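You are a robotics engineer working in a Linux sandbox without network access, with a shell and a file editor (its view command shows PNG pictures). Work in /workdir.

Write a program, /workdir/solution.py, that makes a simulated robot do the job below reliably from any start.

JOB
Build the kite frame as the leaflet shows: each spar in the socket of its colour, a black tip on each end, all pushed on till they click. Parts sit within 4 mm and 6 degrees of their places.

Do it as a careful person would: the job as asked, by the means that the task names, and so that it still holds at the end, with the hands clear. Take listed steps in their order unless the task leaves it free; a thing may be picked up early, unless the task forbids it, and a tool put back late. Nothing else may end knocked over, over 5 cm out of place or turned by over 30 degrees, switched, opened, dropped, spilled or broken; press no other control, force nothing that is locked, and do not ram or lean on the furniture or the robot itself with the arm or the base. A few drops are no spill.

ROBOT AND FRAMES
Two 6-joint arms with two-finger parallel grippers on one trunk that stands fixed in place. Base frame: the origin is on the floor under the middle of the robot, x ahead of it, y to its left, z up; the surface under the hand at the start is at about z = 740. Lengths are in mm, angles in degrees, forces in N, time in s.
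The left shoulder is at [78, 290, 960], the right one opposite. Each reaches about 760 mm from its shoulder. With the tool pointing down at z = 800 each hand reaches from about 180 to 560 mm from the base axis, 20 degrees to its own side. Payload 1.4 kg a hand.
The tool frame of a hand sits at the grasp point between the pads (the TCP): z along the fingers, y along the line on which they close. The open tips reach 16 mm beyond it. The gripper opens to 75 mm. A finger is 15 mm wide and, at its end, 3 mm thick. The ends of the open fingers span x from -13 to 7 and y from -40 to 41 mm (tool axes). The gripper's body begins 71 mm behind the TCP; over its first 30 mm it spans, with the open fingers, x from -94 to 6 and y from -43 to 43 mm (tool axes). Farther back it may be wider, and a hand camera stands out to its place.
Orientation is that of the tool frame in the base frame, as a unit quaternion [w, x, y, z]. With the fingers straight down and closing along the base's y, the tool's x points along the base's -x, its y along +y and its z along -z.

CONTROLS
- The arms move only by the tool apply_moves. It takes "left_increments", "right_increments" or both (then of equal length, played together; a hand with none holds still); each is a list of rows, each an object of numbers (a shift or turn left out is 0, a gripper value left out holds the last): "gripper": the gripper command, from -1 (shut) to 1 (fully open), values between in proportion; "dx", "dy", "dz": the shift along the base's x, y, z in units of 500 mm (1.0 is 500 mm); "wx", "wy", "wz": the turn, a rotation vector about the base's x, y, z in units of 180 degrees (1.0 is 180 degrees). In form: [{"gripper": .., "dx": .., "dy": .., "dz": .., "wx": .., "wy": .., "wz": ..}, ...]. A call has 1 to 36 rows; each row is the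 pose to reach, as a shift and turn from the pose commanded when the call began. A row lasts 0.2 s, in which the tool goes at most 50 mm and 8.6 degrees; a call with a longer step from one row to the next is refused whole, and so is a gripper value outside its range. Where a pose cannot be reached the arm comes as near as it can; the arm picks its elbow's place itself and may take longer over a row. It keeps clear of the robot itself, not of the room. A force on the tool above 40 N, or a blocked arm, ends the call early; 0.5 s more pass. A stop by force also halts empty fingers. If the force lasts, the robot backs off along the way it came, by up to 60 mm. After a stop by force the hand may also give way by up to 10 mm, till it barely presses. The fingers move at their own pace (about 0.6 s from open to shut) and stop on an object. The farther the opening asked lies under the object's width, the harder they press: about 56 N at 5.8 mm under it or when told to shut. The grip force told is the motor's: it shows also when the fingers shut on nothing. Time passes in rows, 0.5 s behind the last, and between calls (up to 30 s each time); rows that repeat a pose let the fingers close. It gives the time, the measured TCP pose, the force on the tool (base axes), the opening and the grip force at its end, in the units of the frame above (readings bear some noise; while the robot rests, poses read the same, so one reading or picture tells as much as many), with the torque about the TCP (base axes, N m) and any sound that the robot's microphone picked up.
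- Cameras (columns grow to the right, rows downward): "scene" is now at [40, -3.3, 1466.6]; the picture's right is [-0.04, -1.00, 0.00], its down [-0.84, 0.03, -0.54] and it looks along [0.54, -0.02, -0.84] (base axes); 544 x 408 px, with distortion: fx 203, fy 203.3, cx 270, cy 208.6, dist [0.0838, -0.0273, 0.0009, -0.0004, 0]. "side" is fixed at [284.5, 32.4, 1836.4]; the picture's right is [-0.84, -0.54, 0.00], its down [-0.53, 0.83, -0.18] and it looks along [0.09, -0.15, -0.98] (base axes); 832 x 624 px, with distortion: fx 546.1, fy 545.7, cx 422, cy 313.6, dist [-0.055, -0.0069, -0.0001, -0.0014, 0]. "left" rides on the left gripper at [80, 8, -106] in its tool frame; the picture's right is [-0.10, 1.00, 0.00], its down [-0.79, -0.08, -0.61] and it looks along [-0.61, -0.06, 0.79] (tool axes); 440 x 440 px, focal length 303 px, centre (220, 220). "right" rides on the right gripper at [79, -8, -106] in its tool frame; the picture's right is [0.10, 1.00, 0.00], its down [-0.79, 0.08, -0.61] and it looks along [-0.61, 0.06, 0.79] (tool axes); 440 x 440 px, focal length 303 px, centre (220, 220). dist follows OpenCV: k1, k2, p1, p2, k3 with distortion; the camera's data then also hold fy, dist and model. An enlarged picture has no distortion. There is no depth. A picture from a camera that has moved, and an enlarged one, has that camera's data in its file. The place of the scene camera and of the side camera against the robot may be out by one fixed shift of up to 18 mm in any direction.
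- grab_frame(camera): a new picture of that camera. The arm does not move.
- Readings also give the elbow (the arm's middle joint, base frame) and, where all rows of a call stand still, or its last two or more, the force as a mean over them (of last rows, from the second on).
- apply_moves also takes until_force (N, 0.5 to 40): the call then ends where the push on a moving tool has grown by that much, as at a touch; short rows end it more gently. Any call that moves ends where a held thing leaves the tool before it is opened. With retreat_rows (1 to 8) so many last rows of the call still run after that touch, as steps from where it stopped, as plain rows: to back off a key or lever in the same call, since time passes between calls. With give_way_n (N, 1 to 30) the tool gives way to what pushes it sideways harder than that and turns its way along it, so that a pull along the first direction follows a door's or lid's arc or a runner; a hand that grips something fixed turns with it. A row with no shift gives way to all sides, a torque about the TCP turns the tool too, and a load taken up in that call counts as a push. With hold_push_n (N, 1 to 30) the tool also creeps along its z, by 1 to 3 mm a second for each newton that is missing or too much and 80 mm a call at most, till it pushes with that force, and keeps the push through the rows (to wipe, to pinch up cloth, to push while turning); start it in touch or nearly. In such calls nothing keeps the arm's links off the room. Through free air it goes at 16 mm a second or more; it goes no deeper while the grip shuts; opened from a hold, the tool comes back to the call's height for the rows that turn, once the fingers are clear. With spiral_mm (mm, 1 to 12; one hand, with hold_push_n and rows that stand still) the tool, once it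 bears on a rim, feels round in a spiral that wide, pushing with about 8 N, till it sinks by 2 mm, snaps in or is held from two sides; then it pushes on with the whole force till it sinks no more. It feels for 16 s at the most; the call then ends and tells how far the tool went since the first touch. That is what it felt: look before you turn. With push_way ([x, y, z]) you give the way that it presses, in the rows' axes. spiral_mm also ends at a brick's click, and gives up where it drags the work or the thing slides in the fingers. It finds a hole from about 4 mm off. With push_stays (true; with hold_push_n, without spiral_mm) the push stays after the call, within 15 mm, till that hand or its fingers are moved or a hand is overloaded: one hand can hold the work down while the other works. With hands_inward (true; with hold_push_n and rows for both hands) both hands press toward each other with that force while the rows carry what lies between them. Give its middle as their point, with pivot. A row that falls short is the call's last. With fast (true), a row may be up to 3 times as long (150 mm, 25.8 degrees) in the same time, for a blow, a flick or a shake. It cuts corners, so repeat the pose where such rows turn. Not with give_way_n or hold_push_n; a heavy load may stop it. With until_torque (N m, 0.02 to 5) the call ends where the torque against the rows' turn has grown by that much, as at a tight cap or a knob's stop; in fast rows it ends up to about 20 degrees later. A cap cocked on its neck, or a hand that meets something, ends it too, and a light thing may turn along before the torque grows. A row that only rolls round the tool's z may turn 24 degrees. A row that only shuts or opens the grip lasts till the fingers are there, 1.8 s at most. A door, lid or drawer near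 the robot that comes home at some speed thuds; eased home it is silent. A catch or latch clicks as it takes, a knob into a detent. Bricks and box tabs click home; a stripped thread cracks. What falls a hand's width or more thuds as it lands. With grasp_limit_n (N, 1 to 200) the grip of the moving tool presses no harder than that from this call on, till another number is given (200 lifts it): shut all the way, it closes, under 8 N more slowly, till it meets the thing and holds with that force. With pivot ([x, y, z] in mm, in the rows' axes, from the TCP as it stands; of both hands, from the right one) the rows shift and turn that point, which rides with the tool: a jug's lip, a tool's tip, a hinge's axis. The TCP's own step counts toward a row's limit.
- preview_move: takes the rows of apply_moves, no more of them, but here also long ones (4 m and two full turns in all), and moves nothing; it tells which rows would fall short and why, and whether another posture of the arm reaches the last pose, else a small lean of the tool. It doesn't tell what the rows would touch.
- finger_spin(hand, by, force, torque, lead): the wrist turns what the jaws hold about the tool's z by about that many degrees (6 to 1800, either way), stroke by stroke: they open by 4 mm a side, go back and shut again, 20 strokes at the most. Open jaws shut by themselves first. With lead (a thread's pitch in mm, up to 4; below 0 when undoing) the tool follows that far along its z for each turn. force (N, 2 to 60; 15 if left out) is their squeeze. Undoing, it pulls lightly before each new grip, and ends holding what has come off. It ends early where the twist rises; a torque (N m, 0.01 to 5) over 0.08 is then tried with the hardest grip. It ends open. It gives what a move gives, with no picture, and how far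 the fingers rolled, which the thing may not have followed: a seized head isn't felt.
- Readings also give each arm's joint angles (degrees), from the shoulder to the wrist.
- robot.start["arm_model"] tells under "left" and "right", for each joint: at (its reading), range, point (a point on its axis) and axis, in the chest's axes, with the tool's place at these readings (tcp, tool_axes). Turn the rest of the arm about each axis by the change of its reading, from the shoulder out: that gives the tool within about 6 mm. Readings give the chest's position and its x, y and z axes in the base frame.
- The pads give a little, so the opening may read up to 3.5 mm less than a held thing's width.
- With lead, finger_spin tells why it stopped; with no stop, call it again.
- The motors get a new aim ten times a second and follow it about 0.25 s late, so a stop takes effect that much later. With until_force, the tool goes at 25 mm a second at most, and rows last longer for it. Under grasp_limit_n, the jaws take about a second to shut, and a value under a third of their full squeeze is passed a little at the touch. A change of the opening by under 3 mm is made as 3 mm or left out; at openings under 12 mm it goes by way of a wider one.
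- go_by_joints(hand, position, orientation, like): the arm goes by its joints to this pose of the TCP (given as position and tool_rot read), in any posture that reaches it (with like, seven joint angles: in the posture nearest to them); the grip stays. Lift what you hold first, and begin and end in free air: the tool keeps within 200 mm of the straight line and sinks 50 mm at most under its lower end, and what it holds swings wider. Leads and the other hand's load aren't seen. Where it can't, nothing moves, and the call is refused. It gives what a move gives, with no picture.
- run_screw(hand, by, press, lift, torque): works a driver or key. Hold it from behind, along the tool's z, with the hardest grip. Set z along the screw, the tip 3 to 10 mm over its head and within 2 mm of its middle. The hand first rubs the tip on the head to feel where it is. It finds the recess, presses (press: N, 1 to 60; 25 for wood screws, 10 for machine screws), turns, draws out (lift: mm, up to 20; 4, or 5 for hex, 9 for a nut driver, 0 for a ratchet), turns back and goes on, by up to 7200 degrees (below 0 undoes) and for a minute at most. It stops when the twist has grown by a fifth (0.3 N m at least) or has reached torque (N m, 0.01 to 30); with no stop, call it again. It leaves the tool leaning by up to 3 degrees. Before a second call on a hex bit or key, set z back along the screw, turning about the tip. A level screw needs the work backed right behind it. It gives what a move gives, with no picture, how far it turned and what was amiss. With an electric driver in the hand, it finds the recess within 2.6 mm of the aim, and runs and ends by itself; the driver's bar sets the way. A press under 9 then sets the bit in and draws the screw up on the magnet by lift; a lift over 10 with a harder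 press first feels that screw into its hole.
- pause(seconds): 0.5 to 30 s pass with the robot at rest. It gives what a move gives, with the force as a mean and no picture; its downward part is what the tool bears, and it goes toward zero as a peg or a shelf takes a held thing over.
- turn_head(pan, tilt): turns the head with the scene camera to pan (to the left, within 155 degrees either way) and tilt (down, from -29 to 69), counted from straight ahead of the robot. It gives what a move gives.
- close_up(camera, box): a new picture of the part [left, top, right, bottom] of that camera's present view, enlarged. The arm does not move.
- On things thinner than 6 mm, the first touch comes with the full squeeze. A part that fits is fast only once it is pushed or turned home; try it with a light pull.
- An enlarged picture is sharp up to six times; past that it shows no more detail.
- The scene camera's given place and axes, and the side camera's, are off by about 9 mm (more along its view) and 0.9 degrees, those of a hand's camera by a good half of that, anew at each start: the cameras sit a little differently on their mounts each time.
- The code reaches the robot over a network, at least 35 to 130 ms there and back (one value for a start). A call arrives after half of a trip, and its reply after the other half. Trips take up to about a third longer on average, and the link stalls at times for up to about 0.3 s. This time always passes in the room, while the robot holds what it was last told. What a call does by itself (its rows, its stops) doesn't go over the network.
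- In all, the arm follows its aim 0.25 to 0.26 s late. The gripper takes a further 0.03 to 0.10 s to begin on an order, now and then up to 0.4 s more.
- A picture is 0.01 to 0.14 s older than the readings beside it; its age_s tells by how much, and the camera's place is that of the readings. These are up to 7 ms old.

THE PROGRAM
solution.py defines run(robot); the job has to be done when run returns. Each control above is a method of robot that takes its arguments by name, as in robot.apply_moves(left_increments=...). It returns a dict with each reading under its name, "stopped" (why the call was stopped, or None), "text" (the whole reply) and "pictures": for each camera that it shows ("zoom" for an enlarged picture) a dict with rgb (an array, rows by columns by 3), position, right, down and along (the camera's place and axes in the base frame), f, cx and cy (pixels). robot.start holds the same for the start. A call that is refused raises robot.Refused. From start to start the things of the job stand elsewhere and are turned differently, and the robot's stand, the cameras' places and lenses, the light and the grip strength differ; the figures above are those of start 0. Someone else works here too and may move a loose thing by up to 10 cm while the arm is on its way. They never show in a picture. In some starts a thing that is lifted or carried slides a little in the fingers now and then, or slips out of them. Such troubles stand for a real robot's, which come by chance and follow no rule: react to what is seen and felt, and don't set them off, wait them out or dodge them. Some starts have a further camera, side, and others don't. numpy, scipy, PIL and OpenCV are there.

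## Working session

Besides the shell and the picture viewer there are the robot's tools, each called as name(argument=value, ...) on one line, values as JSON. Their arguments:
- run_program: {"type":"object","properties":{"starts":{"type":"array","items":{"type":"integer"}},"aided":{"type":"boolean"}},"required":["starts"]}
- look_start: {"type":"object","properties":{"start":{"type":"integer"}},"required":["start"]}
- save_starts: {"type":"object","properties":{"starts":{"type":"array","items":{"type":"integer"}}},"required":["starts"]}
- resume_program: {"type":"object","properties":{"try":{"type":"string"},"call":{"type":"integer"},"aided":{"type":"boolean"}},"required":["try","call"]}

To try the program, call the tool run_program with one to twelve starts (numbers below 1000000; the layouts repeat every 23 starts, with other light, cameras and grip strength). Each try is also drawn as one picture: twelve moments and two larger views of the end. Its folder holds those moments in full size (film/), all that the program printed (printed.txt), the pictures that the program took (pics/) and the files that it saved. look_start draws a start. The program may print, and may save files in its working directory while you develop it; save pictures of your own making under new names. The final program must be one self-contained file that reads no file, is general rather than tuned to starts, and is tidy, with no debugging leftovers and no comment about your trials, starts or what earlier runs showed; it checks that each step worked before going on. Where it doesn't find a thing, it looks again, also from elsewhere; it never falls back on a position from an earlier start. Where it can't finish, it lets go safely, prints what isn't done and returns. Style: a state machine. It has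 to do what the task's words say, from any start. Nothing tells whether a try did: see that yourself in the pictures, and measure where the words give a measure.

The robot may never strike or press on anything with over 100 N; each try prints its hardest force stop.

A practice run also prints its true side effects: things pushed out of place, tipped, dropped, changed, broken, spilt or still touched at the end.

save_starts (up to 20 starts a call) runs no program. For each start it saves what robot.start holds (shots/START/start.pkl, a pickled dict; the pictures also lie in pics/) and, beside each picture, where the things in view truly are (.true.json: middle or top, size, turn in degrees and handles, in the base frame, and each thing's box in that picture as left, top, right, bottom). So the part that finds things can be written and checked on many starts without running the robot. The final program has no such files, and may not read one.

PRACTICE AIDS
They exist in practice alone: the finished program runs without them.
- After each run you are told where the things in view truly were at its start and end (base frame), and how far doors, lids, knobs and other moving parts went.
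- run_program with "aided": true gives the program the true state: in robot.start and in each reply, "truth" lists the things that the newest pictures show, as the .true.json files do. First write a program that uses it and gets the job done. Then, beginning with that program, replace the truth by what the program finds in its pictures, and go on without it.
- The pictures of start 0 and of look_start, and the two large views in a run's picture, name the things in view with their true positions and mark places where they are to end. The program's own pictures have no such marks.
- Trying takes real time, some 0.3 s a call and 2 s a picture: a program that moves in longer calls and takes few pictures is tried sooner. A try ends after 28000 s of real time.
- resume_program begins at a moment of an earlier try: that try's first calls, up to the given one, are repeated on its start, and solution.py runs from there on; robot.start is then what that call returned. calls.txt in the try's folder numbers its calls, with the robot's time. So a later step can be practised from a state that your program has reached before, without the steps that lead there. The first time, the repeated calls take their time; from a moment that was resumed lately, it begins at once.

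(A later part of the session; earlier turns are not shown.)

```bash
cd /workdir/runs; for r in $(ls | tail -2); do stat -c '%y %n' $r/start.pkl $r/log.txt; done; cat > ../dev/lg.sh <<'E'
#!/bin/bash
# compact log: lg.sh RUN
cat /workdir/runs/$1*/log.txt | grep -v '^      v[0-9]* [a-z]* 0.[6789]' | grep -v '^    \(grasp\|width\|laid\|at\) \|\] plan \|\] scan\|heard: snap.\]$' | cut -c1-${2:-140}
E
chmod +x ../dev/lg.sh; ../dev/lg.sh $(ls | tail -2 | head -1) | head -230
```

```text
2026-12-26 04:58:26.954550626 +0000 023_start0/start.pkl
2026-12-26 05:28:57.202468431 +0000 023_start0/log.txt
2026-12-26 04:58:26.302751187 +0000 023_start3/start.pkl
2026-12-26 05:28:08.546470616 +0000 023_start3/log.txt
[0 t=0] survey   
    loose [('tip', [423, 355]), ('tip', [380, 345]), ('cross', [513, 68]), ('blue', [451, -144]), ('red', [503, -137]), ('yellow', [476, -20
[17 t=4] calibrate   
    errors [array([-1.3, -2.3,  4.7]), array([0., 0., 0.])]
[20 t=14] calibrate   
    errors [array([-1.3, -2.3,  4.7]), array([-2.9, -1.1,  8.5])]
    loose [('tip', [423, 355]), ('tip', [380, 345]), ('cross', [513, 68]), ('blue', [451, -144]), ('red', [503, -137]), ('yellow', [476, -20
[23 t=22] inspect cross [513.3  68.  755. ] 
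[26 t=25] inspect tip [423.  354.9 755. ] 
[29 t=31] pick tip [429.6 357.9 756.1] left
      v2 tip 0.50 d [ 5.3  2.7 -0.3] a 5.5
      v3 tip 0.44 d [ 2.2 -0.7 -4.4] a 3.5
[37 t=48] lay   left
[44 t=63] inspect tip [379.5 344.9 755. ] 
[47 t=67] pick tip [387.7 346.6 755.7] left
      v5 tip 0.53 d [3.  0.9 1. ] a 1.8
      v6 tip 0.42 d [ 3.5 -2.  -0.5] a 2.3
[55 t=85] lay   left
[62 t=100] pick cross [541.1  44.5 752.8] left
[70 t=116] lay   left
[77 t=131] pick cross [300. 400. 754.] left
[85 t=149] inspect blue [ 450.6 -143.9  755. ] 
[89 t=157] pick blue [ 459.  -144.   758.8] right
[97 t=178] lay   right
[104 t=193] pick blue [ 280.  -353.   744.8] right
[112 t=208] present   
[118 t=226] align   
[121 t=229] insert   
in [-16.4  -1.6  -0.2]
seen [-13.9  -0.8  -0.5]
[124 t=240] press   
[125 t=244] test   
pull [-10.5  -2.3  -1.1]
[127 t=250] release   
[130 t=257] inspect yellow [ 476.4 -200.7  755. ] 
[134 t=263] pick yellow [ 483.7 -203.4  758.1] right
[144 t=287] lay   right
[151 t=302] pick yellow [ 280.  -293.   744.8] right
[159 t=317] present   
[166 t=335] align   
[173 t=345] insert   
in [-3.7  5.8  3.6]
[176 t=360] align   
[181 t=367] insert   
in [-2.4  6.2  1.4]
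[184 t=382] align   
[191 t=393] insert   
in [-19.6  10.4   6.1]
seen [-18.6  11.5   5.1]
[195 t=408] align   
[200 t=416] insert   
in [-3.5 -2.   5.8]
[203 t=431] align   
[210 t=441] insert   
in [-18.9  10.6   4.8]
seen [-18.2  11.7   4.8]
insert: the part does not find its seat
[213 t=453] recover   
[216 t=466] present   
[222 t=482] align   
[233 t=499] insert   
in [-15.8   8.8   5.9]
seen [-13.7  10.    4.6]
[237 t=514] align   
[242 t=521] insert   
in [-16.6  -2.4   1.1]
seen [-15.1  -0.8   0. ]
[245 t=532] press   
[246 t=536] test   
pull [-10.4   0.7  -1.2]
[248 t=541] release   
[251 t=551] inspect green [ 446.6 -222.2  755. ] 
[255 t=557] pick green [ 454.2 -226.7  761.3] right
[265 t=580] lay   right
[272 t=592] pick green [ 259.1 -159.1  744.8] right
[280 t=606] present   
[286 t=620] align   
[291 t=626] insert   
in [-15.8  -0.8   1.2]
seen [-14.7  -1.1   0.8]
[294 t=640] press   
   >> 295 stopped in row 6 (left hand): the arm was blocked (arm near the other arm); the commanded pose is now the measured one ['stopped i
press: a move was cut short: stopped in row 6 (left hand): the arm was blocked (arm near the other arm); the commanded pose is now the measu
[295 t=642] recover   
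[298 t=653] present   
[304 t=668] align   
[309 t=674] insert   
in [-12.5  -1.9   1.2]
seen [-10.5  -0.9   0.6]
[312 t=686] press   
   >> 313 stopped in row 6 (right hand): the arm was blocked; the commanded pose is now the measured one ['left hand out of reach, approache
press: a move was cut short: stopped in row 6 (right hand): the arm was blocked; the commanded pose is now the measured one
[313 t=689] recover   
[316 t=700] present   
[322 t=715] align   
[331 t=728] insert   
in [-3.1  5.5 -1.9]
[334 t=744] align   
[341 t=753] insert   
in [-14.5  -2.4   1.7]
seen [-12.8  -1.2   0.2]
[344 t=766] press   
   >> 345 None ['left hand out of reach, approached as far as the arm can: row 5 (row 5: the arm would meet the other arm; short by 24.0 mm 
press 15 [-26.5  -2.9   1.9] []
   >> 346 stopped in row 1 (left hand): the arm was blocked (arm near the other arm); the commanded pose is now the measured one ['left hand
press: a move was cut short: stopped in row 1 (left hand): the arm was blocked (arm near the other arm); the commanded pose is now the measu
[346 t=769] recover   
[349 t=780] present   
[355 t=795] align   
[364 t=809] insert   
in [-14.7  -2.3   1.4]
seen [-12.6  -0.8   0.3]
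[367 t=821] press   
   >> 368 stopped in row 6 (left hand): the arm was blocked; the commanded pose is now the measured one ['left hand out of reach, approached
press: a move was cut short: stopped in row 6 (left hand): the arm was blocked; the commanded pose is now the measured one
[368 t=823] recover   
[371 t=835] present   
[377 t=849] align   
[390 t=870] insert   
in [-17.1  -2.7   1.7]
seen [-14.7  -0.7   0.4]
[393 t=882] press   
   >> 394 None ['left hand out of reach, approached as far as the arm can: row 5 (row 5: the arm would meet the other arm; short by 15.0 mm 
press 15 [-27.1  -2.1   2.5] []
   >> 395 stopped in row 1 (left hand): the arm was blocked (arm near the other arm); the commanded pose is now the measured one ['left hand
press: a move was cut short: stopped in row 1 (left hand): the arm was blocked (arm near the other arm); the commanded pose is now the measu
[395 t=884] recover   
[398 t=896] present   
[404 t=911] align   
[413 t=924] insert   
in [-14.2  -2.3   2.3]
seen [-11.8  -1.    0.5]
[416 t=936] press   
   >> 417 None ['left hand out of reach, approached as far as the arm can: row 5 (row 5: the arm would meet the other arm; short by 16.0 mm 
press 15 [-26.6  -2.9   1.9] []
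   >> 418 stopped in row 1 (left hand): the arm was blocked (arm near the other arm); the commanded pose is now the measured one ['left hand
press: a move was cut short: stopped in row 1 (left hand): the arm was blocked (arm near the other arm); the commanded pose is now the measu
[418 t=939] recover   
[421 t=950] present   
[427 t=965] align   
[432 t=972] insert   
in [-14.8  -1.7   1.5]
seen [-13.4  -1.    0.5]
[435 t=984] press   
   >> 436 stopped in row 6 (right hand): the arm was blocked; the commanded pose is now the measured one ['left hand out of reach, approache
press: a move was cut short: stopped in row 6 (right hand): the arm was blocked; the commanded pose is now the measured one
[436 t=986] recover   
[439 t=997] present   
[445 t=1012] align   
[458 t=1032] insert   
in [-15.1  -2.1   1.3]
seen [-13.3  -0.7  -0.1]
[461 t=1045] press   
   >> 462 None ['left hand out of reach, approached as far as the arm can: row 5 (row 5: the arm would meet the other arm; short by 19.0 mm 
press 15 [-26.8  -2.3   1.8] []
   >> 463 stopped in row 1 (left hand): the arm was blocked (arm near the other arm); the commanded pose is now the measured one ['left hand
press: a move was cut short: stopped in row 1 (left hand): the arm was blocked (arm near the other arm); the commanded pose is now the measu
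[463 t=1048] recover   
[466 t=1059] present   
[472 t=1074] align   
[483 t=1091] insert   
in [-15.2  -2.4   1.7]
seen [-13.1  -0.9   0.7]
[486 t=1102] press   
   >> 487 None ['left hand out of reach, approached as far as the arm can: row 5 (row 5: the arm would meet the other arm; short by 16.0 mm 
press 15 [-27.1  -2.5   2.1] []
   >> 488 stopped in row 1 (left hand): the arm was blocked (arm near the other arm); the commanded pose is now the measured one ['left hand
press: a move was cut short: stopped in row 1 (left hand): the arm was blocked (arm near the other arm); the commanded pose is now the measu
[488 t=1105] recover   
[491 t=1116] present   
[497 t=1131] align   
[504 t=1142] insert   
in [-14.3  -1.8   1.4]
seen [-13.   -0.8   0.1]
[507 t=1155] press   
   >> 508 None ['left hand out of reach, approached as far as the arm can: row 5 (row 5: the arm would meet the other arm; short by 22.0 mm 
press 15 [-27.1  -2.5   1.6] []
   >> 509 stopped in row 1 (left hand): the arm was blocked (arm near the other arm); the commanded pose is now the measured one ['left hand
press: a move was cut short: stopped in row 1 (left hand): the arm was blocked (arm near the other arm); the commanded pose is now the measu
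[509 t=1157] recover   
[512 t=1168] present   
[518 t=1183] align   
[527 t=1197] insert   
in [-16.3  -1.    0.9]
seen [-14.6  -0.7   0. ]
[530 t=1210] press   
   >> 531 stopped in row 6 (left hand): the arm was blocked (arm near the other arm); the commanded pose is now the measured one ['stopped i
press: a move was cut short: stopped in row 6 (left hand): the arm was blocked (arm near the other arm); the commanded pose is now the measu
[531 t=1212] recover   
[534 t=1223] present   
[540 t=1238] align   
[545 t=1245] insert   
in [-17.7  -0.7   0.8]
seen [-14.4   0.1  -0.1]
[548 t=1256] press   
   >> 549 stopped in row 6 (left hand): the arm was blocked; the commanded pose is now the measured one ['left hand out of reach, approached
press: a move was cut short: stopped in row 6 (left hand): the arm was blocked; the commanded pose is now the measured one
[549 t=1259] recover   
[552 t=1270] present   
[558 t=1285] align   
[561 t=1288] insert   
in [-16.6  -1.5   1.4]
seen [-14.4  -0.4   0.2]
[564 t=1300] press   
   >> 565 stopped in row 6 (left hand): the arm was blocked (arm near the other arm); the commanded pose is now the measured one ['stopped i
press: a move was cut short: stopped in row 6 (left hand): the arm was blocked (arm near the other arm); the commanded pose is now the measu
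[565 t=1302] recover   
[568 t=1313] present   
[574 t=1328] align   
[581 t=1338] insert   
in [-16.7  -2.6   1.2]
seen [-14.5  -0.9   0.2]
[584 t=1350] press   
   >> 585 None ['left hand out of reach, approached as far as the arm can: row 5 (row 5: the arm would meet the other arm; short by 16.0 mm 
press 15 [-26.9  -3.3   1.3] []
   >> 586 stopped in row 1 (left hand): the arm was blocked (arm near the other arm); the commanded pose is now the measured one ['left hand
press: a move was cut short: stopped in row 1 (left hand): the arm was blocked (arm near the other arm); the commanded pose is now the measu
[586 t=1353] give_up   
[586 t=1353] recover   
[589 t=1364] lay   right
[597 t=1380] lay   left
[605 t=1399] finish   
Not done: green spar, red spar, tip of the blue spar, tip of the yellow spar, tip of the green spar, tip of the red spar
```

```bash
cd /workdir; ls; ls dev runs; wc -l dev/*.py; cat dev/build.sh
```

```text
__pycache__
dev
pics
runs
shots
solution.py
start0
summ.py
dev:
a_kin.py
b_body.py
base0.py
build.sh
c_parts.py
d_shapes.py
e1.py
e2.py
e3.py
e4.py
e5.py
e6.py
e7.py
e8.py
e_vision.py
f_calib.py
f_find.py
g_motion.py
h_plans.py
k_job.py
kin0.py
l_fit.py
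last.sh
lg.sh
mock.py
mont.py
t1.py
t10.py
t11.py
t12.py
t13.py
t14.py
t15.py
t16.py
t17.py
t2.py
t3.py
t4.py
t5.py
t6.py
t7.py
t8.py
t9.py
vlib.py
x_exp.py
z_debug.py

runs:
003_start0
004_start0
005_start0
006_start0
007_start0
008_start0
009_start0
010_start0
011_start0
012_start0
013_start0
014_start0
015_start0
016_start0
017_start3
018_start3
019_start0
020_start0
021_start0
022_start0
023_start0
023_start3
   167 dev/a_kin.py
    43 dev/b_body.py
    48 dev/base0.py
    63 dev/c_parts.py
    97 dev/d_shapes.py
    30 dev/e1.py
    39 dev/e2.py
    37 dev/e3.py
     8 dev/e4.py
    23 dev/e5.py
    52 dev/e6.py
    32 dev/e7.py
     7 dev/e8.py
   227 dev/e_vision.py
    30 dev/f_calib.py
    87 dev/f_find.py
   229 dev/g_motion.py
   132 dev/h_plans.py
   305 dev/k_job.py
    15 dev/kin0.py
   181 dev/l_fit.py
    64 dev/mock.py
    13 dev/mont.py
    20 dev/t1.py
    10 dev/t10.py
     9 dev/t11.py
    58 dev/t12.py
    10 dev/t13.py
    21 dev/t14.py
    23 dev/t15.py
    11 dev/t16.py
     8 dev/t17.py
    25 dev/t2.py
    45 dev/t3.py
    18 dev/t4.py
    23 dev/t5.py
    26 dev/t6.py
    83 dev/t7.py
    21 dev/t8.py
    13 dev/t9.py
    58 dev/vlib.py
    62 dev/x_exp.py
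    85 dev/z_debug.py
  2558 total
#!/bin/bash
# usage: build.sh [final | extra.py]
cd /workdir/dev
cat a_kin.py b_body.py c_parts.py d_shapes.py e_vision.py f_calib.py f_find.py g_motion.py h_plans.py k_job.py l_fit.py > ../solution.py
if [ "$1" != final ]; then cat z_debug.py $1 >> ../solution.py; fi
python3 -m py_compile ../solution.py && wc -l ../solution.py
```

```bash
cd /workdir/dev; cat a_kin.py b_body.py c_parts.py
```

```text
import collections
import itertools
import re

import numpy as np
import cv2
from scipy.spatial import ConvexHull
from scipy.spatial.transform import Rotation

# ---------------------------------------------------------------- geometry
EX, EY, EZ = np.eye(3)
SIDE = {'left': 1.0, 'right': -1.0}
OTHER = {'left': 'right', 'right': 'left'}
DOWN = np.diag([-1.0, 1.0, -1.0])


def unit(v):
    v = np.asarray(v, float)
    return v / np.maximum(np.linalg.norm(v, axis=-1, keepdims=True), 1e-12)


def rot(vector):
    """Rotation matrix of a rotation vector in radians."""
    return cv2.Rodrigues(np.asarray(vector, float).reshape(3))[0]


def turn(axis, degrees):
    return rot(unit(axis) * np.radians(degrees))


def rotvec(matrix):
    return Rotation.from_matrix(matrix).as_rotvec()


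def angle_between(a, b):
    return float(np.degrees(np.arccos(np.clip(unit(a) @ unit(b), -1, 1))))


def swing(a, b):
    """The smallest rotation that takes direction a to direction b."""
    axis = np.cross(unit(a), unit(b))
    if np.linalg.norm(axis) < 1e-9:
        return np.eye(3) if np.dot(a, b) > 0 else turn(axes_along(a)[:, 1], 180)
    return turn(axis, angle_between(a, b))


def axes_along(x, up=EZ):
    """Right-handed axes with the given x and with z as near to `up` as it can be."""
    x = unit(x)
    y = np.cross(up, x)
    if np.linalg.norm(y) < 1e-6:
        y = np.cross(np.roll(up, 1), x)
    y = unit(y)
    return np.column_stack([x, y, np.cross(x, y)])


def pose(rotation=None, position=(0, 0, 0)):
    T = np.eye(4)
    if rotation is not None:
        T[:3, :3] = rotation
    T[:3, 3] = position
    return T


def shift(x=0.0, y=0.0, z=0.0):
    return pose(None, (x, y, z))


def inverse(T):
    return pose(T[:3, :3].T, -T[:3, :3].T @ T[:3, 3])


def place(T, points):
    return np.asarray(points, float) @ T[:3, :3].T + T[:3, 3]


def blend(A, B, part):
    R = rot(part * rotvec(B[:3, :3] @ A[:3, :3].T)) @ A[:3, :3]
    return pose(R, A[:3, 3] + part * (B[:3, 3] - A[:3, 3]))


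def pose_gap(A, B):
    """Distance (mm) and angle (degrees) between two poses."""
    return (float(np.linalg.norm(A[:3, 3] - B[:3, 3])),
            float(np.degrees(np.linalg.norm(rotvec(A[:3, :3] @ B[:3, :3].T)))))


# -------------------------------------------------------------- kinematics
SHOULDER_OUT, UPPER_ARM, FOREARM, WRIST = 20.0, 264.0, 252.24, 74.0
FOREARM_BEND = np.radians(13.76)
TCP_FROM_WRIST = np.array([44.0, 0.0, 166.3])
JOINT_LOW = np.radians([-140, -88, 20, -88, -88, -118])  # the elbow is never quite stretched
JOINT_HIGH = np.radians([140, 118, 175, 88, 88, 118])


def axis_turns(axis, angles):
    c, s = np.cos(angles), np.sin(angles)
    R = np.zeros(np.shape(angles) + (3, 3))
    i, j = (axis + 1) % 3, (axis + 2) % 3
    R[..., axis, axis] = 1
    R[..., i, i] = R[..., j, j] = c
    R[..., j, i], R[..., i, j] = s, -s
    return R


class Arm:
    """Closed-form kinematics of one arm; every method also takes stacks of poses or angles."""

    def __init__(self, base):
        self.base = np.asarray(base, float)

    def chain(self, q):
        """Shoulder, elbow, wrist and hand joints, and the tool pose."""
        q = np.asarray(q, float)
        out = np.stack([np.cos(q[..., 0]), np.sin(q[..., 0]), 0 * q[..., 0]], -1)

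        def link(length, lean):
            return length * (np.sin(lean)[..., None] * out + np.cos(lean)[..., None] * EZ)

        pitch = q[..., 1] + q[..., 2] + q[..., 3]
        shoulder = self.base + SHOULDER_OUT * out
        elbow = shoulder + link(UPPER_ARM, q[..., 1])
        wrist = elbow + link(FOREARM, q[..., 1] + q[..., 2] - FOREARM_BEND)
        hand = wrist + link(WRIST, pitch)
        R = axis_turns(2, q[..., 0]) @ axis_turns(1, pitch) @ axis_turns(0, q[..., 4]) @ axis_turns(2, q[..., 5])
        T = np.zeros(q.shape[:-1] + (4, 4))
        T[..., :3, :3], T[..., :3, 3], T[..., 3, 3] = R, hand + R @ TCP_FROM_WRIST, 1
        return shoulder, elbow, wrist, hand, T

    def tool(self, q):
        return self.chain(q)[-1]

    def joints(self, T, nearest=False):
        """Joint angles with the elbow up; unless the nearest will do, not a number out of reach."""
        R = T[..., :3, :3]
        hand = T[..., :3, 3] - R @ TCP_FROM_WRIST - self.base
        q0 = np.arctan2(hand[..., 1], hand[..., 0])
        M = axis_turns(2, -q0) @ R
        q4 = -np.arcsin(np.clip(M[..., 1, 2], -1, 1))
        q5 = np.arctan2(M[..., 1, 0], M[..., 1, 1])
        pitch = np.arctan2(M[..., 0, 2], M[..., 2, 2]) % (2 * np.pi)
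        r = np.hypot(hand[..., 0], hand[..., 1]) - SHOULDER_OUT - WRIST * np.sin(pitch)
        z = hand[..., 2] - WRIST * np.cos(pitch)
        cosine = (r * r + z * z - UPPER_ARM ** 2 - FOREARM ** 2) / (2 * UPPER_ARM * FOREARM)
        bend = np.where((np.abs(cosine) <= 1) | nearest, np.arccos(np.clip(cosine, -1, 1)), np.nan)
        q1 = np.arctan2(r, z) - np.arctan2(FOREARM * np.sin(bend), UPPER_ARM + FOREARM * np.cos(bend))
        q2 = bend + FOREARM_BEND
        return np.stack([q0, q1, q2, pitch - q1 - q2, q4, q5], -1)

    def jacobian(self, q):
        """Shift (mm) and turn (radians) of the tool per radian of each joint."""
        shoulder, elbow, wrist, hand, T = self.chain(q)
        across = np.array([-np.sin(q[0]), np.cos(q[0]), 0])
        fifth = axis_turns(2, q[0]) @ axis_turns(1, q[1] + q[2] + q[3]) @ EX
        axes = np.array([EZ, across, across, across, fifth, T[:3, 2]])
        points = np.array([self.base, shoulder, elbow, wrist, hand, hand])
        return np.vstack([np.cross(axes, T[:3, 3] - points).T, axes.T])


def joint_room(q):
    """Degrees left to the nearest joint limit."""
    room = np.degrees(np.minimum(q - JOINT_LOW, JOINT_HIGH - q).min(-1))
    return np.where(np.isnan(room), -90.0, room)


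def within_limits(q, degrees):
    return np.clip(q, JOINT_LOW + np.radians(degrees), JOINT_HIGH - np.radians(degrees))

# ------------------------------------------------------------ robot's body
TABLE_Z = 740.0
CLUTTER_Z = TABLE_Z + 40  # nothing that lies on the table stands higher
STIFFNESS = np.array([80.0, 80.0, 80.0, 10.0, 10.0, 10.0]) * 1000  # N mm per radian
FINGER_END = 16.0
FINGER_APEX = np.array([5.5, 1.2, 15.7])  # the point of a finger that its camera sees highest


def hand_balls(opening, side):
    """Balls (x, y, z, radius) in the tool frame that cover the fingers, the gripper and its camera."""
    half = opening / 2
    finger = np.array([[2, 2, 11, 5], [-3, 3, 0, 9], [-2, 6, -14, 9], [-19, 5, -13, 8], [-7, 13, -33, 14],
                       [-32, 11, -33, 13], [-58, 14, -46, 13], [-83, 14, -52, 13], [-8, 18, -52, 14]], float)
    finger[:, 1] += half
    body = [[x, y, -65, 21] for x in (-79, -44, -9) for y in (-28, 0, 28)]
    body += [[-44, 0, -95, 33], [-44, 0, -125, 33], [-82, 0, -90, 19]]
    body += [[x, 6 * side, -114, 9] for x in (5, 25, 45, 62)] + [[87, 9 * side, -114, 20]]
    return np.vstack([finger, finger * [1, -1, 1, 1], body])


def link_balls(arm, q):
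    """Balls over the links of an arm, the wrist's first."""
    shoulder, elbow, wrist, hand, _ = arm.chain(q)
    fifth = (axis_turns(2, q[..., 0]) @ axis_turns(1, q[..., 1] + q[..., 2] + q[..., 3]))[..., 0]
    balls = [(hand, 42), (hand - 42 * fifth, 38), (hand + 30 * fifth, 36), ((hand + wrist) / 2, 45), (wrist, 48)]
    balls += [(wrist + (elbow - wrist) * part, 45) for part in (0.2, 0.4, 0.6, 0.8)] + [(elbow, 58)]
    balls += [(elbow + (shoulder - elbow) * part, 48) for part in (0.25, 0.5, 0.75, 1.0)]
    return np.stack([np.concatenate([p, np.full(p.shape[:-1] + (1,), float(r))], -1) for p, r in balls], -2)


def carry(T, balls):
    """Balls given in a frame, placed by one pose or by a stack of poses."""
    centres = np.einsum('...ij,nj->...ni', T[..., :3, :3], balls[:, :3]) + T[..., None, :3, 3]
    return np.concatenate([centres, np.broadcast_to(balls[:, 3:], centres.shape[:-1] + (1,))], -1)


def ball_gap(a, b):
    """Smallest gap between two sets of balls (or stacks of sets)."""
    squares = ((a[..., :3] ** 2).sum(-1)[..., :, None] + (b[..., :3] ** 2).sum(-1)[..., None, :]
               - 2 * a[..., :3] @ np.swapaxes(b[..., :3], -1, -2))
    gaps = np.sqrt(np.maximum(squares, 0)) - a[..., :, None, 3] - b[..., None, :, 3]
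    return gaps.min((-1, -2))

# ------------------------------------------------------------------- parts
# A spar's origin is its plug's end, a tip's its mouth; x runs from there along the part.
# The cross's origin is where the sockets' axes meet, with x through the blue socket and z through the fin.
SPAR_LENGTH = {'blue': 241.0, 'yellow': 116.0, 'green': 161.0, 'red': 161.0}
SOCKET_YAW = {'blue': 0.0, 'red': 90.0, 'yellow': 180.0, 'green': 270.0}
SOCKET_MOUTH, PLUG_LENGTH, TIP_DEPTH = 32.0, 16.0, 16.0
LEAFLET = [('spar', colour) for colour in SPAR_LENGTH] + [('tip', colour) for colour in SPAR_LENGTH]

Sort = collections.namedtuple('Sort', 'middle radius lying')
SORTS = {'cross': Sort(np.array([0.0, 0, 4]), 36.0, 10.0),
         'spar': Sort(np.array([27.0, 0, 0]), 32.0, 4.8),
         'tip': Sort(np.array([13.0, 0, 0]), 16.0, 7.0)}


def seat_in_frame(sort, colour):
    """Where a part meets the frame: a socket's mouth or a spar's free end, with x pointing outward."""
    return pose(turn(EZ, SOCKET_YAW[colour])) @ shift(SOCKET_MOUTH + (sort == 'tip') * (SPAR_LENGTH[colour] - PLUG_LENGTH))


def ball_row(start, end, radius, spacing):
    count = int(np.ceil(np.linalg.norm(np.subtract(end, start)) / spacing)) + 1
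    return np.column_stack([np.linspace(start, end, count), np.full(count, float(radius))])


def frame_balls(fitted):
    balls = [[[0, 0, 5, 18]]]
    for colour in SOCKET_YAW:
        end = seat_in_frame('tip', colour)[:3, 3]
        balls.append([[*(23 * unit(end)), 10]])
        if ('spar', colour) in fitted:
            balls.append(ball_row(40 * unit(end), end - 4 * unit(end), 6, 18))
        if ('tip', colour) in fitted:
            balls.append([[*(end + 2 * unit(end)), 10]])
    return np.vstack(balls)


def upright(sort, T):
    """A round part's pose with its z as near to the vertical as its axis allows."""
    return T if sort == 'cross' else pose(axes_along(T[:3, 0]), T[:3, 3])


class Part:
    """A spar (named by its colour), a tip, or the cross with all that is fitted to it."""

    def __init__(self, name, spot, fitted=()):
        self.name, self.sort = name, name if name in SORTS else 'spar'
        self.T = pose(None, spot - SORTS[self.sort].middle)
        self.known = False  # a hand's camera has seen how it is turned
        self.laid = False  # a hand has put it on the bare table
        self.awkward = False  # the fitting hand cannot get it, so it is fetched while both hands are free
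        self.fitted = fitted

    @property
    def spot(self):
        return place(self.T, SORTS[self.sort].middle)

    def balls(self):
        if self.sort == 'cross':
            return frame_balls(self.fitted)
        if self.sort == 'tip':
            return np.array([[7.0, 0, 0, 9], [19, 0, 0, 9]])
        return ball_row([4, 0, 0], [SPAR_LENGTH[self.name] - 4, 0, 0], 6, 18)
```

```bash
cd /workdir/dev; cat g_motion.py h_plans.py
```

```text
# ------------------------------------------------------------ planning moves
LEVERS = np.array([450.0, 450.0, 400.0, 250.0, 220.0, 150.0])  # mm of travel per radian of each joint
FRONT_X, SIDE_Y = 700.0, 605.0
PLATE_X, PLATE_Z = 158.0, 865.0  # the front and the top of the plate that carries the arms
POSTS = np.array([[60.0, 300, 70], [60, -300, 70], [0, 0, 55]])  # x, y and radius of the robot's columns


class Hand:
    """One arm: what it reads, what it was last told, and what it carries."""

    def __init__(self, name, start):
        joints = np.array(start['arm_model'][name]['point'])
        self.name, self.arm = name, Arm(np.add(start['chest position'], [*joints[0, :2], joints[1, 2]]))
        self.read(start)
        self.mount = inverse(self.T) @ View(start['pictures'][name], TABLE_TINT).T
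        self.camera_error = np.zeros(3)
        self.aim, self.lead, self.opening = self.q, np.zeros(6), self.width
        self.load, self.load_pose, self.working = None, None, False  # working: the load is held fit for fitting

    def read(self, reply):
        w, x, y, z = reply[self.name + '_tool_rot']
        self.T = pose(Rotation.from_quat([x, y, z, w]).as_matrix(), reply[self.name + '_position'])
        self.q = self.arm.joints(self.T, nearest=True)
        self.width = reply[self.name + '_gripper_width']

    def increments(self, rows):
        """Rows of joint angles as the robot takes them: shifts and turns from the pose last told."""
        told, units = self.arm.tool(self.aim), np.repeat([500, np.pi], 3)
        return [dict(zip(('dx', 'dy', 'dz', 'wx', 'wy', 'wz'), (difference(T, told) / units).tolist()),
                     gripper=min(self.opening / 37.5 - 1, 1.0)) for T in self.arm.tool(np.array(rows))]

    def body(self):
        load = None if self.load is None else carry(self.load_pose, self.load.balls())
        return Body(self, max(self.width, self.opening), load)

    def fingers(self):
        return finger_shape(self.width), self.T

    def push(self, force, point):
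        """How far the joints' aims must lead for the tool to push with that force at that point."""
        twist = np.cross(point - self.T[:3, 3], force)
        return self.arm.jacobian(self.q).T @ np.concatenate([force, twist]) / STIFFNESS


class Body:
    """An arm with its hand and load, covered by balls that allow for the error of the readings."""

    def __init__(self, hand, opening, load=None):
        self.arm = hand.arm
        self.balls = hand_balls(opening, SIDE[hand.name])
        self.far = len(self.balls) - 1  # the camera and the load can meet the hand's own arm
        if load is not None:
            self.balls = np.vstack([self.balls, load])
        self.balls[:, 3] += 0.07 * np.linalg.norm(self.balls[:, :3], axis=1)

    def at(self, q):
        """The balls of hand and load, those of the links, and the line that the robot itself keeps clear."""
        _, elbow, wrist, hand, T = self.arm.chain(q)
        line = np.stack([elbow, (elbow + wrist) / 2, (elbow + 3 * wrist) / 4, wrist, hand], -2)
        return carry(T, self.balls), link_balls(self.arm, q), np.concatenate([line, 0 * line[..., :1]], -1)

    def margins(self, q, other):
        """What is left to the clutter, the leaflet, the walls, the robot and the joints' limits; `other` is from at()."""
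        room, q = joint_room(q), np.nan_to_num(q)
        own, links, line = self.at(q)
        x, y, z, r = np.moveaxis(np.concatenate([own, links[..., :10, :]], -2), -1, 0)
        posts = np.linalg.norm(own[..., None, :2] - POSTS[:, :2], axis=-1) - POSTS[:, 2] - own[..., 3:]
        return np.stack([(z - r).min(-1) - CLUTTER_Z, FRONT_X - (x + r).max(-1), SIDE_Y - (np.abs(y) + r).max(-1),
                         np.minimum(x - r + 120, np.maximum(x - r - PLATE_X, z - r - PLATE_Z)).min(-1), posts.min((-1, -2)),
                         ball_gap(own[..., self.far:, :], links[..., 5:, :]),
                         ball_gap(np.concatenate([own, links], -2), np.concatenate(other[:2], -2)) - 8,
                         ball_gap(line, other[2]) - 170, 4 * (room - 3)], -1)


def plan_path(body, start, goal, other, random):
    """Joint waypoints from start to goal that keep their margins, or None; grows a tree from each end."""
    least = np.minimum(body.margins(np.array([start, goal]), other).min(0), 0) - 2

    def length(a, b):
        return np.linalg.norm((a - b) * LEVERS, axis=-1)

    def advance(a, b):
        """How far the straight way from a to b is clear, from 0 to 1."""
        parts = np.linspace(0, 1, int(length(a, b) / 14) + 2)
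        clear = (body.margins(a + parts[:, None] * (b - a), other) >= least).all(1)
        return 1.0 if clear.all() else parts[max(clear.argmin() - 2, 0)]

    def grow(tree, target):
        nearest = int(length(np.array([q for q, _ in tree]), target).argmin())
        part = advance(tree[nearest][0], target)
        if part > 0:
            tree.append((tree[nearest][0] + part * (target - tree[nearest][0]), nearest))
        return part

    def branch(tree):
        nodes, index = [], len(tree) - 1
        while index is not None:
            q, index = tree[index]
            nodes.append(q)
        return nodes

    if advance(start, goal) == 1:
        return [goal]
    trees = [[(start, None)], [(goal, None)]]
    for attempt in range(700):
        first, second = trees[attempt % 2], trees[1 - attempt % 2]
        target = start + random.random() * (goal - start) + random.normal(size=6) * min(60 + attempt, 300) / LEVERS
        if grow(first, target) > 0 and grow(second, first[-1][0]) == 1:
            break
    else:
        return None
    path = branch(trees[0])[::-1] + branch(trees[1])[1:]
    for _ in range(25):
        i, j = sorted(random.integers(len(path) - 1, size=2))
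        a, b = (path[k] + random.random() * (path[k + 1] - path[k]) for k in (i, j))
        if i < j and advance(a, b) == 1:
            path[i + 1:j + 1] = [a, b]
    return path[1:]


def joint_rows(arm, start, waypoints, stride):
    """Waypoints with so many points between them that no row goes farther than `stride` mm or 8 degrees."""
    rows = []
    for a, b in zip([start] + list(waypoints), waypoints):
        poses = arm.tool(np.linspace(a, b, 9))
        distance, angle = np.max([pose_gap(A, B) for A, B in zip(poses, poses[1:])], axis=0) * 8
        rows += list(np.linspace(a, b, int(max(distance / stride, angle / 8)) + 2)[1:])
    return rows


# ------------------------------------------------------------ driving the robot
DEAD_BAND = np.radians([0.25, 0.8, -1.0, 0.5, 0.4, 0.5])
WOBBLE = (3, -2.6, 2.2, -1.9, 1.6, -1.3, 1, -0.7, 0.4, 0)  # a dying shake that works the friction out of the joints
SHIVER = (2, -1.7, 1.4, -1.1, 0.8, -0.5, 0)


class Trouble(Exception):
    """A step has not worked."""


class Rig:
    """The robot: moves in joint space, and pictures as views."""

    def __init__(self, robot):
        self.robot, self.random = robot, np.random.default_rng(1)
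        self.hands = {name: Hand(name, robot.start) for name in SIDE}
        self.tints = {name: table_tint(picture['rgb']) for name, picture in robot.start['pictures'].items()}
        self.fixed = {name: View(picture, self.tints[name]) for name, picture in robot.start['pictures'].items()
                      if name not in SIDE}

    def other(self, hand):
        return self.hands[OTHER[hand.name]]

    def play(self, paths, strict=True):
        """Plays rows of joint angles for one or both hands; gives the robot's replies as one text."""
        text, count = '', max(len(rows) for rows in paths.values())
        for first in range(0, count, 36):
            chunks = {hand: rows[first:first + 36] for hand, rows in paths.items()}
            reply = self.robot.apply_moves(**{hand.name + '_increments': hand.increments(rows) for hand, rows in chunks.items()})
            text += reply['text']
            for hand in self.hands.values():
                hand.read(reply)
            for hand, rows in chunks.items():
                hand.aim = rows[-1]
                short = re.search(hand.name + r' hand out of reach.*?row ([\d, ]+)', reply['text'])
                if reply['stopped'] or (short and str(len(rows)) in re.findall(r'\d+', short[1])):
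                    hand.aim, hand.lead = hand.q, np.zeros(6)
            if reply['stopped'] or (strict and 'out of reach' in reply['text']):
                raise Trouble(f"a move was cut short: {reply['stopped'] or 'out of reach'}")
            if any(hand.load and hand.width < 2 for hand in self.hands.values()):
                raise Trouble('a part has slipped from the fingers')
        return text

    def follow(self, hand, waypoints, stride, shake, learn):
        """Goes through joint waypoints and shakes in at the last; `learn` is how much of the miss to make up for."""
        rows = joint_rows(hand.arm, hand.aim, [q + hand.lead for q in waypoints], stride)
        rows += joint_rows(hand.arm, rows[-1], [rows[-1] + size * DEAD_BAND for size in shake], 48)
        self.play({hand: [within_limits(row, 0.3) for row in rows]})
        hand.lead = hand.lead + learn * (waypoints[-1] - hand.q)

    def slide(self, hand, *poses, stride=20, shake=(), learn=0.0, slack=4.0):
        """Moves the tool in straight lines through the poses, which it may miss by `slack` mm for want of reach."""
        waypoints = []
        for A, B in zip((hand.arm.tool(hand.aim - hand.lead),) + poses, poses):
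            count = int(max(np.divide(pose_gap(A, B), (stride, 6)))) + 1
            for T in (blend(A, B, (i + 1) / count) for i in range(count)):
                waypoints.append(within_limits(hand.arm.joints(T, nearest=True), 1))
                if pose_gap(hand.arm.tool(waypoints[-1]), T)[0] > slack:
                    raise Trouble('a pose is out of reach')
        self.follow(hand, waypoints, 1.2 * stride, shake, learn)

    def travel(self, hand, T, settle=False):
        """Takes the tool through free air to a pose."""
        goal, body, other = within_limits(hand.arm.joints(T, nearest=True), 4), hand.body(), self.other(hand)
        other, path = other.body().at(other.q), None
        if body.margins(goal, other)[2:].min() > -18:
            path = plan_path(body, hand.aim - hand.lead, goal, other, self.random)
        if path is None:
            raise Trouble('there is no clear way')
        self.follow(hand, path, 40, WOBBLE if settle else (), 0.8 * settle)

    def grip(self, hand, opening):
        hand.opening = opening
        self.play({hand: [hand.aim] * 2})

    def covers(self, margin):
        """Balls over both arms and their loads."""
        balls = np.vstack([balls for hand in self.hands.values() for balls in hand.body().at(hand.q)[:2]])
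        return balls + [0, 0, 0, margin]

    def close_up(self, camera, box):
        picture = self.robot.close_up(camera=camera, box=[int(edge) for edge in box])['pictures']['zoom']
        hand = self.hands.get(camera)
        return View(picture, self.tints[camera], hand.T[:3, :3] @ hand.camera_error if hand else (0, 0, 0))

    def look(self, hand, balls=None):
        """A picture of a hand's camera, enlarged as far as it still shows the balls."""
        if balls is None:
            picture = self.robot.grab_frame(camera=hand.name)['pictures'][hand.name]
            return View(picture, self.tints[hand.name], hand.T[:3, :3] @ hand.camera_error)
        whole = View(self.robot.start['pictures'][hand.name], TABLE_TINT)
        points = place(inverse(hand.T @ shift(*hand.camera_error) @ hand.mount), balls[:, :3])
        pixels, reach = whole.project(points), whole.f * balls[:, 3:] / np.maximum(points[:, 2:], 30)
        low, high = (pixels - reach).min(0).clip(0, whole.size), (pixels + reach).max(0).clip(0, whole.size)
        side = int(np.clip((high - low).max(), 100, whole.size.min()))
        corner = np.round((low + high - side) / 2).clip(0, whole.size - side)
        return self.close_up(hand.name, [*corner, *(corner + side)])


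# ------------------------------------------------------- grasps and postures
Grasp = collections.namedtuple('Grasp', 'T opening width press')


def grasp_at(point, yaw, pitch, below, opening, width, press=0.0, roll=0.0):
    """A grasp at a point of a part, the fingers ending `below` mm under it; a pitch below 0 reaches farther."""
    sine, cosine = np.sin(np.radians(pitch)), np.cos(np.radians(pitch))
    depth = FINGER_END - (below - max(-5 * sine, 6 * sine)) / cosine
    axes = turn(EZ, yaw) @ turn(EX, roll) @ DOWN @ turn(EY, pitch)
    return Grasp(pose(axes, point) @ shift(-2, 0, -depth), opening, width, press)


# The grasps for fitting. Plug and mouth point to the camera's side, and the fingers are pressed onto
# the table or the hub, so that the depth of the grasp is known.
WORKING = {'cross': grasp_at([0, 0, 18], 0, 0, 8, 26, 7.0, 3),
           'spar': grasp_at([40, 0, 0], 0, 15, 4.8, 24, 4.8, 4),
           'tip': grasp_at([12, 0, 0], 0, 10, 7, 30, 12.8, 4)}


def fetching_grasps(sort):
    """The grasps that take a part from its rest, each with its cost."""
    for pitch, roll, yaw in itertools.product((10, 0, -10, -20, -28, -35, -41, -47), (0, 10, -10, 20, -20), (0, 180)):
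        cost = abs(pitch) / 3 + abs(roll) * 0.7
        if sort == 'cross' and roll == 0:
            yield cost, grasp_at([0, 0, 18], yaw, pitch, 8, 26, 7.0, 1)
        elif sort == 'spar':
            yield cost + yaw / 18, grasp_at([62, 0, 0], yaw, pitch, 7.5, 24, 4.8, 0, roll)
        elif sort == 'tip':
            yield cost, grasp_at([13, 0, 0], yaw + 90, pitch, 6.5, 42, 25.0 + abs(roll) / 15, 0, roll)
            yield cost + 15, grasp_at([10, 0, 0], yaw, pitch, 3.5, 26, 12.8, 0, roll)


def laying(T, width):
    """The grasp by which a part is laid down; a flat one is raised a little, to keep the camera off the table."""
    return Grasp(T @ pose(turn(EY, max(0.0, -38 - np.degrees(np.arcsin(T[2, 0]))))), width + 18, width, 0)


def approach(sort, T, grasp):
    """The tool's poses for a far look, a near look and the grasp itself; T may be a stack."""
    far = grasp.T.copy()
    far[:3, 3] = SORTS[sort].middle - far[:3, :3] @ [5, 0, 100]
    return T @ far, T @ grasp.T @ shift(z=-22), shift(z=-grasp.press) @ T @ grasp.T


def way_out(body, T):
    """From a tool pose at the table: straight up, on until clear of all clutter, and back from the leaflet."""
    x, _, z, r = carry(T, body.balls).T
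    inward = 20 * unit((body.arm.base - T[:3, 3])[:2]) * (joint_room(body.arm.joints(shift(z=60) @ T)) < 15)
    up = shift(*inward, max(40.0, CLUTTER_Z + 6 - (z - r).min())) @ T
    return shift(z=14) @ T, up, shift(x=min(0.0, FRONT_X - (x + r).max() - inward[0])) @ up


def spare(body, tools, other):
    """For stacks of tool poses at the table: the degrees left in the joints, or -90 where the arm does not fit."""
    q = body.arm.joints(tools)
    camera = carry(tools, body.balls[body.far:body.far + 1])[..., 0, :]
    fits = (body.margins(q, other)[..., 2:].min(-1) >= 0) & (camera[..., 2] - camera[..., 3] > TABLE_Z)
    return np.where(fits, joint_room(q), -90.0)


def pick_spare(hand, part, grasp, other):
    tools = approach(part.sort, part.T, grasp)
    body = Body(hand, grasp.opening)
    return spare(body, np.array(tools + way_out(body, tools[2])), other).min()


def plan_lay(table, distances, part, uses):
    """The best bare spot for a part: its score and pose, or None. A use is (hand, grasp, the other arm)."""
    x, y, yaw = np.meshgrid(np.arange(200, 640, 20), np.arange(-480, 481, 20), np.radians(np.arange(0, 360, 15)))
    poses = np.tile(shift(z=TABLE_Z + SORTS[part.sort].lying), (x.size, 1, 1))
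    poses[:, :3, :3], poses[:, 0, 3], poses[:, 1, 3] = axis_turns(2, yaw.ravel()), x.ravel(), y.ravel()
    score = np.zeros(len(poses))
    for hand, grasp, _ in uses:
        joints = np.min([joint_room(hand.arm.joints(T)) for T in approach(part.sort, poses, grasp)[::2]], axis=0)
        poses, score = poses[joints > 7], (score + np.minimum(joints, 25))[joints > 7]
    room = table.room(distances, carry(poses, part.balls()))
    for hand, grasp, _ in uses:
        room = np.minimum(room, table.room(distances, carry(poses @ grasp.T, Body(hand, grasp.opening).balls)) + 5)
    score += np.minimum(room, 45) + 0.2 * np.minimum(room, 80)
    for batch in np.array_split(np.argsort(-score)[:3000], 30):
        good = room[batch] > -12
        for hand, grasp, other in uses:
            body = Body(hand, grasp.opening, carry(inverse(grasp.T), part.balls()))
            far, _, tool = approach(part.sort, poses[batch], grasp)
            good &= (spare(body, tool, other) > 7) & (spare(body, shift(z=70) @ tool, other) > 5)
            good &= spare(Body(hand, grasp.opening), far, other) > 5
        if good.any():
            return score[batch[good.argmax()]], poses[batch[good.argmax()]]
    return None


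def viewpoint(hand, spot, distance, other, aside=0):
    """A tool pose from which the hand's camera sees a spot, as steeply as the reach allows, or None."""
    azimuth = np.degrees(np.arctan2(*(spot - hand.arm.base)[1::-1]))
    for pitch, yaw in itertools.product(range(10, -51, -10), (0, 40, -40, 80, -80)):
        R = turn(EZ, azimuth + yaw) @ DOWN @ turn(EY, pitch)
        T = pose(R, spot - R @ [aside, 0, distance])
        q = hand.arm.joints(T)
        if joint_room(q) > 8 and Body(hand, 75).margins(q, other).min() >= 0:
            return T
    return None


# Postures in which the two arms, the frame and the part keep clear of each other, for the left hand holding
# the frame: the hub's place, the yaw, pitch and roll of the seat, and the right hand's roll about the seat.
POSTURES = {('spar', 'blue'): (335, 150, 838, -35, -13, -33, 90),
            ('spar', 'yellow'): (558, 292, 892, -96, -12, 23, 68),
            ('spar', 'green'): (370, 260, 828, -32, -4, 1, 53),
            ('spar', 'red'): (335, 107, 831, -33, -2, -4, 67),
            ('tip', 'blue'): (335, 166, 846, -49, -5, 0, 46),
            ('tip', 'yellow'): (479, 293, 919, -88, -17, 17, 71),
            ('tip', 'green'): (335, 206, 845, -34, -2, 1, 44),
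            ('tip', 'red'): (335, 0, 880, -36, -12, -18, 66)}
BACK = shift(z=-55)
FRAME_PARK = pose(turn(EZ, 45), (330, 365, 845))


def posture(sort, colour):
    """The frame's pose for a step, and that of the part when it just meets its seat."""
    *hub, yaw, pitch, roll, part_roll = POSTURES[sort, colour]
    frame = pose(turn(EZ, yaw) @ turn(EY, pitch) @ turn(EX, roll) @ turn(EZ, -SOCKET_YAW[colour]), hub)
    return frame, frame @ seat_in_frame(sort, colour) @ pose(turn(EX, part_roll))


def parking(hand):
    """Where a hand waits, out of the other's way and the cameras'."""
    if hand.name == 'left' and hand.load and hand.load.sort == 'cross':
        return FRAME_PARK @ WORKING['cross'].T
    side = SIDE[hand.name]
    return pose(turn(EZ, 25 * side) @ DOWN, (250, 420 * side, 960))
```

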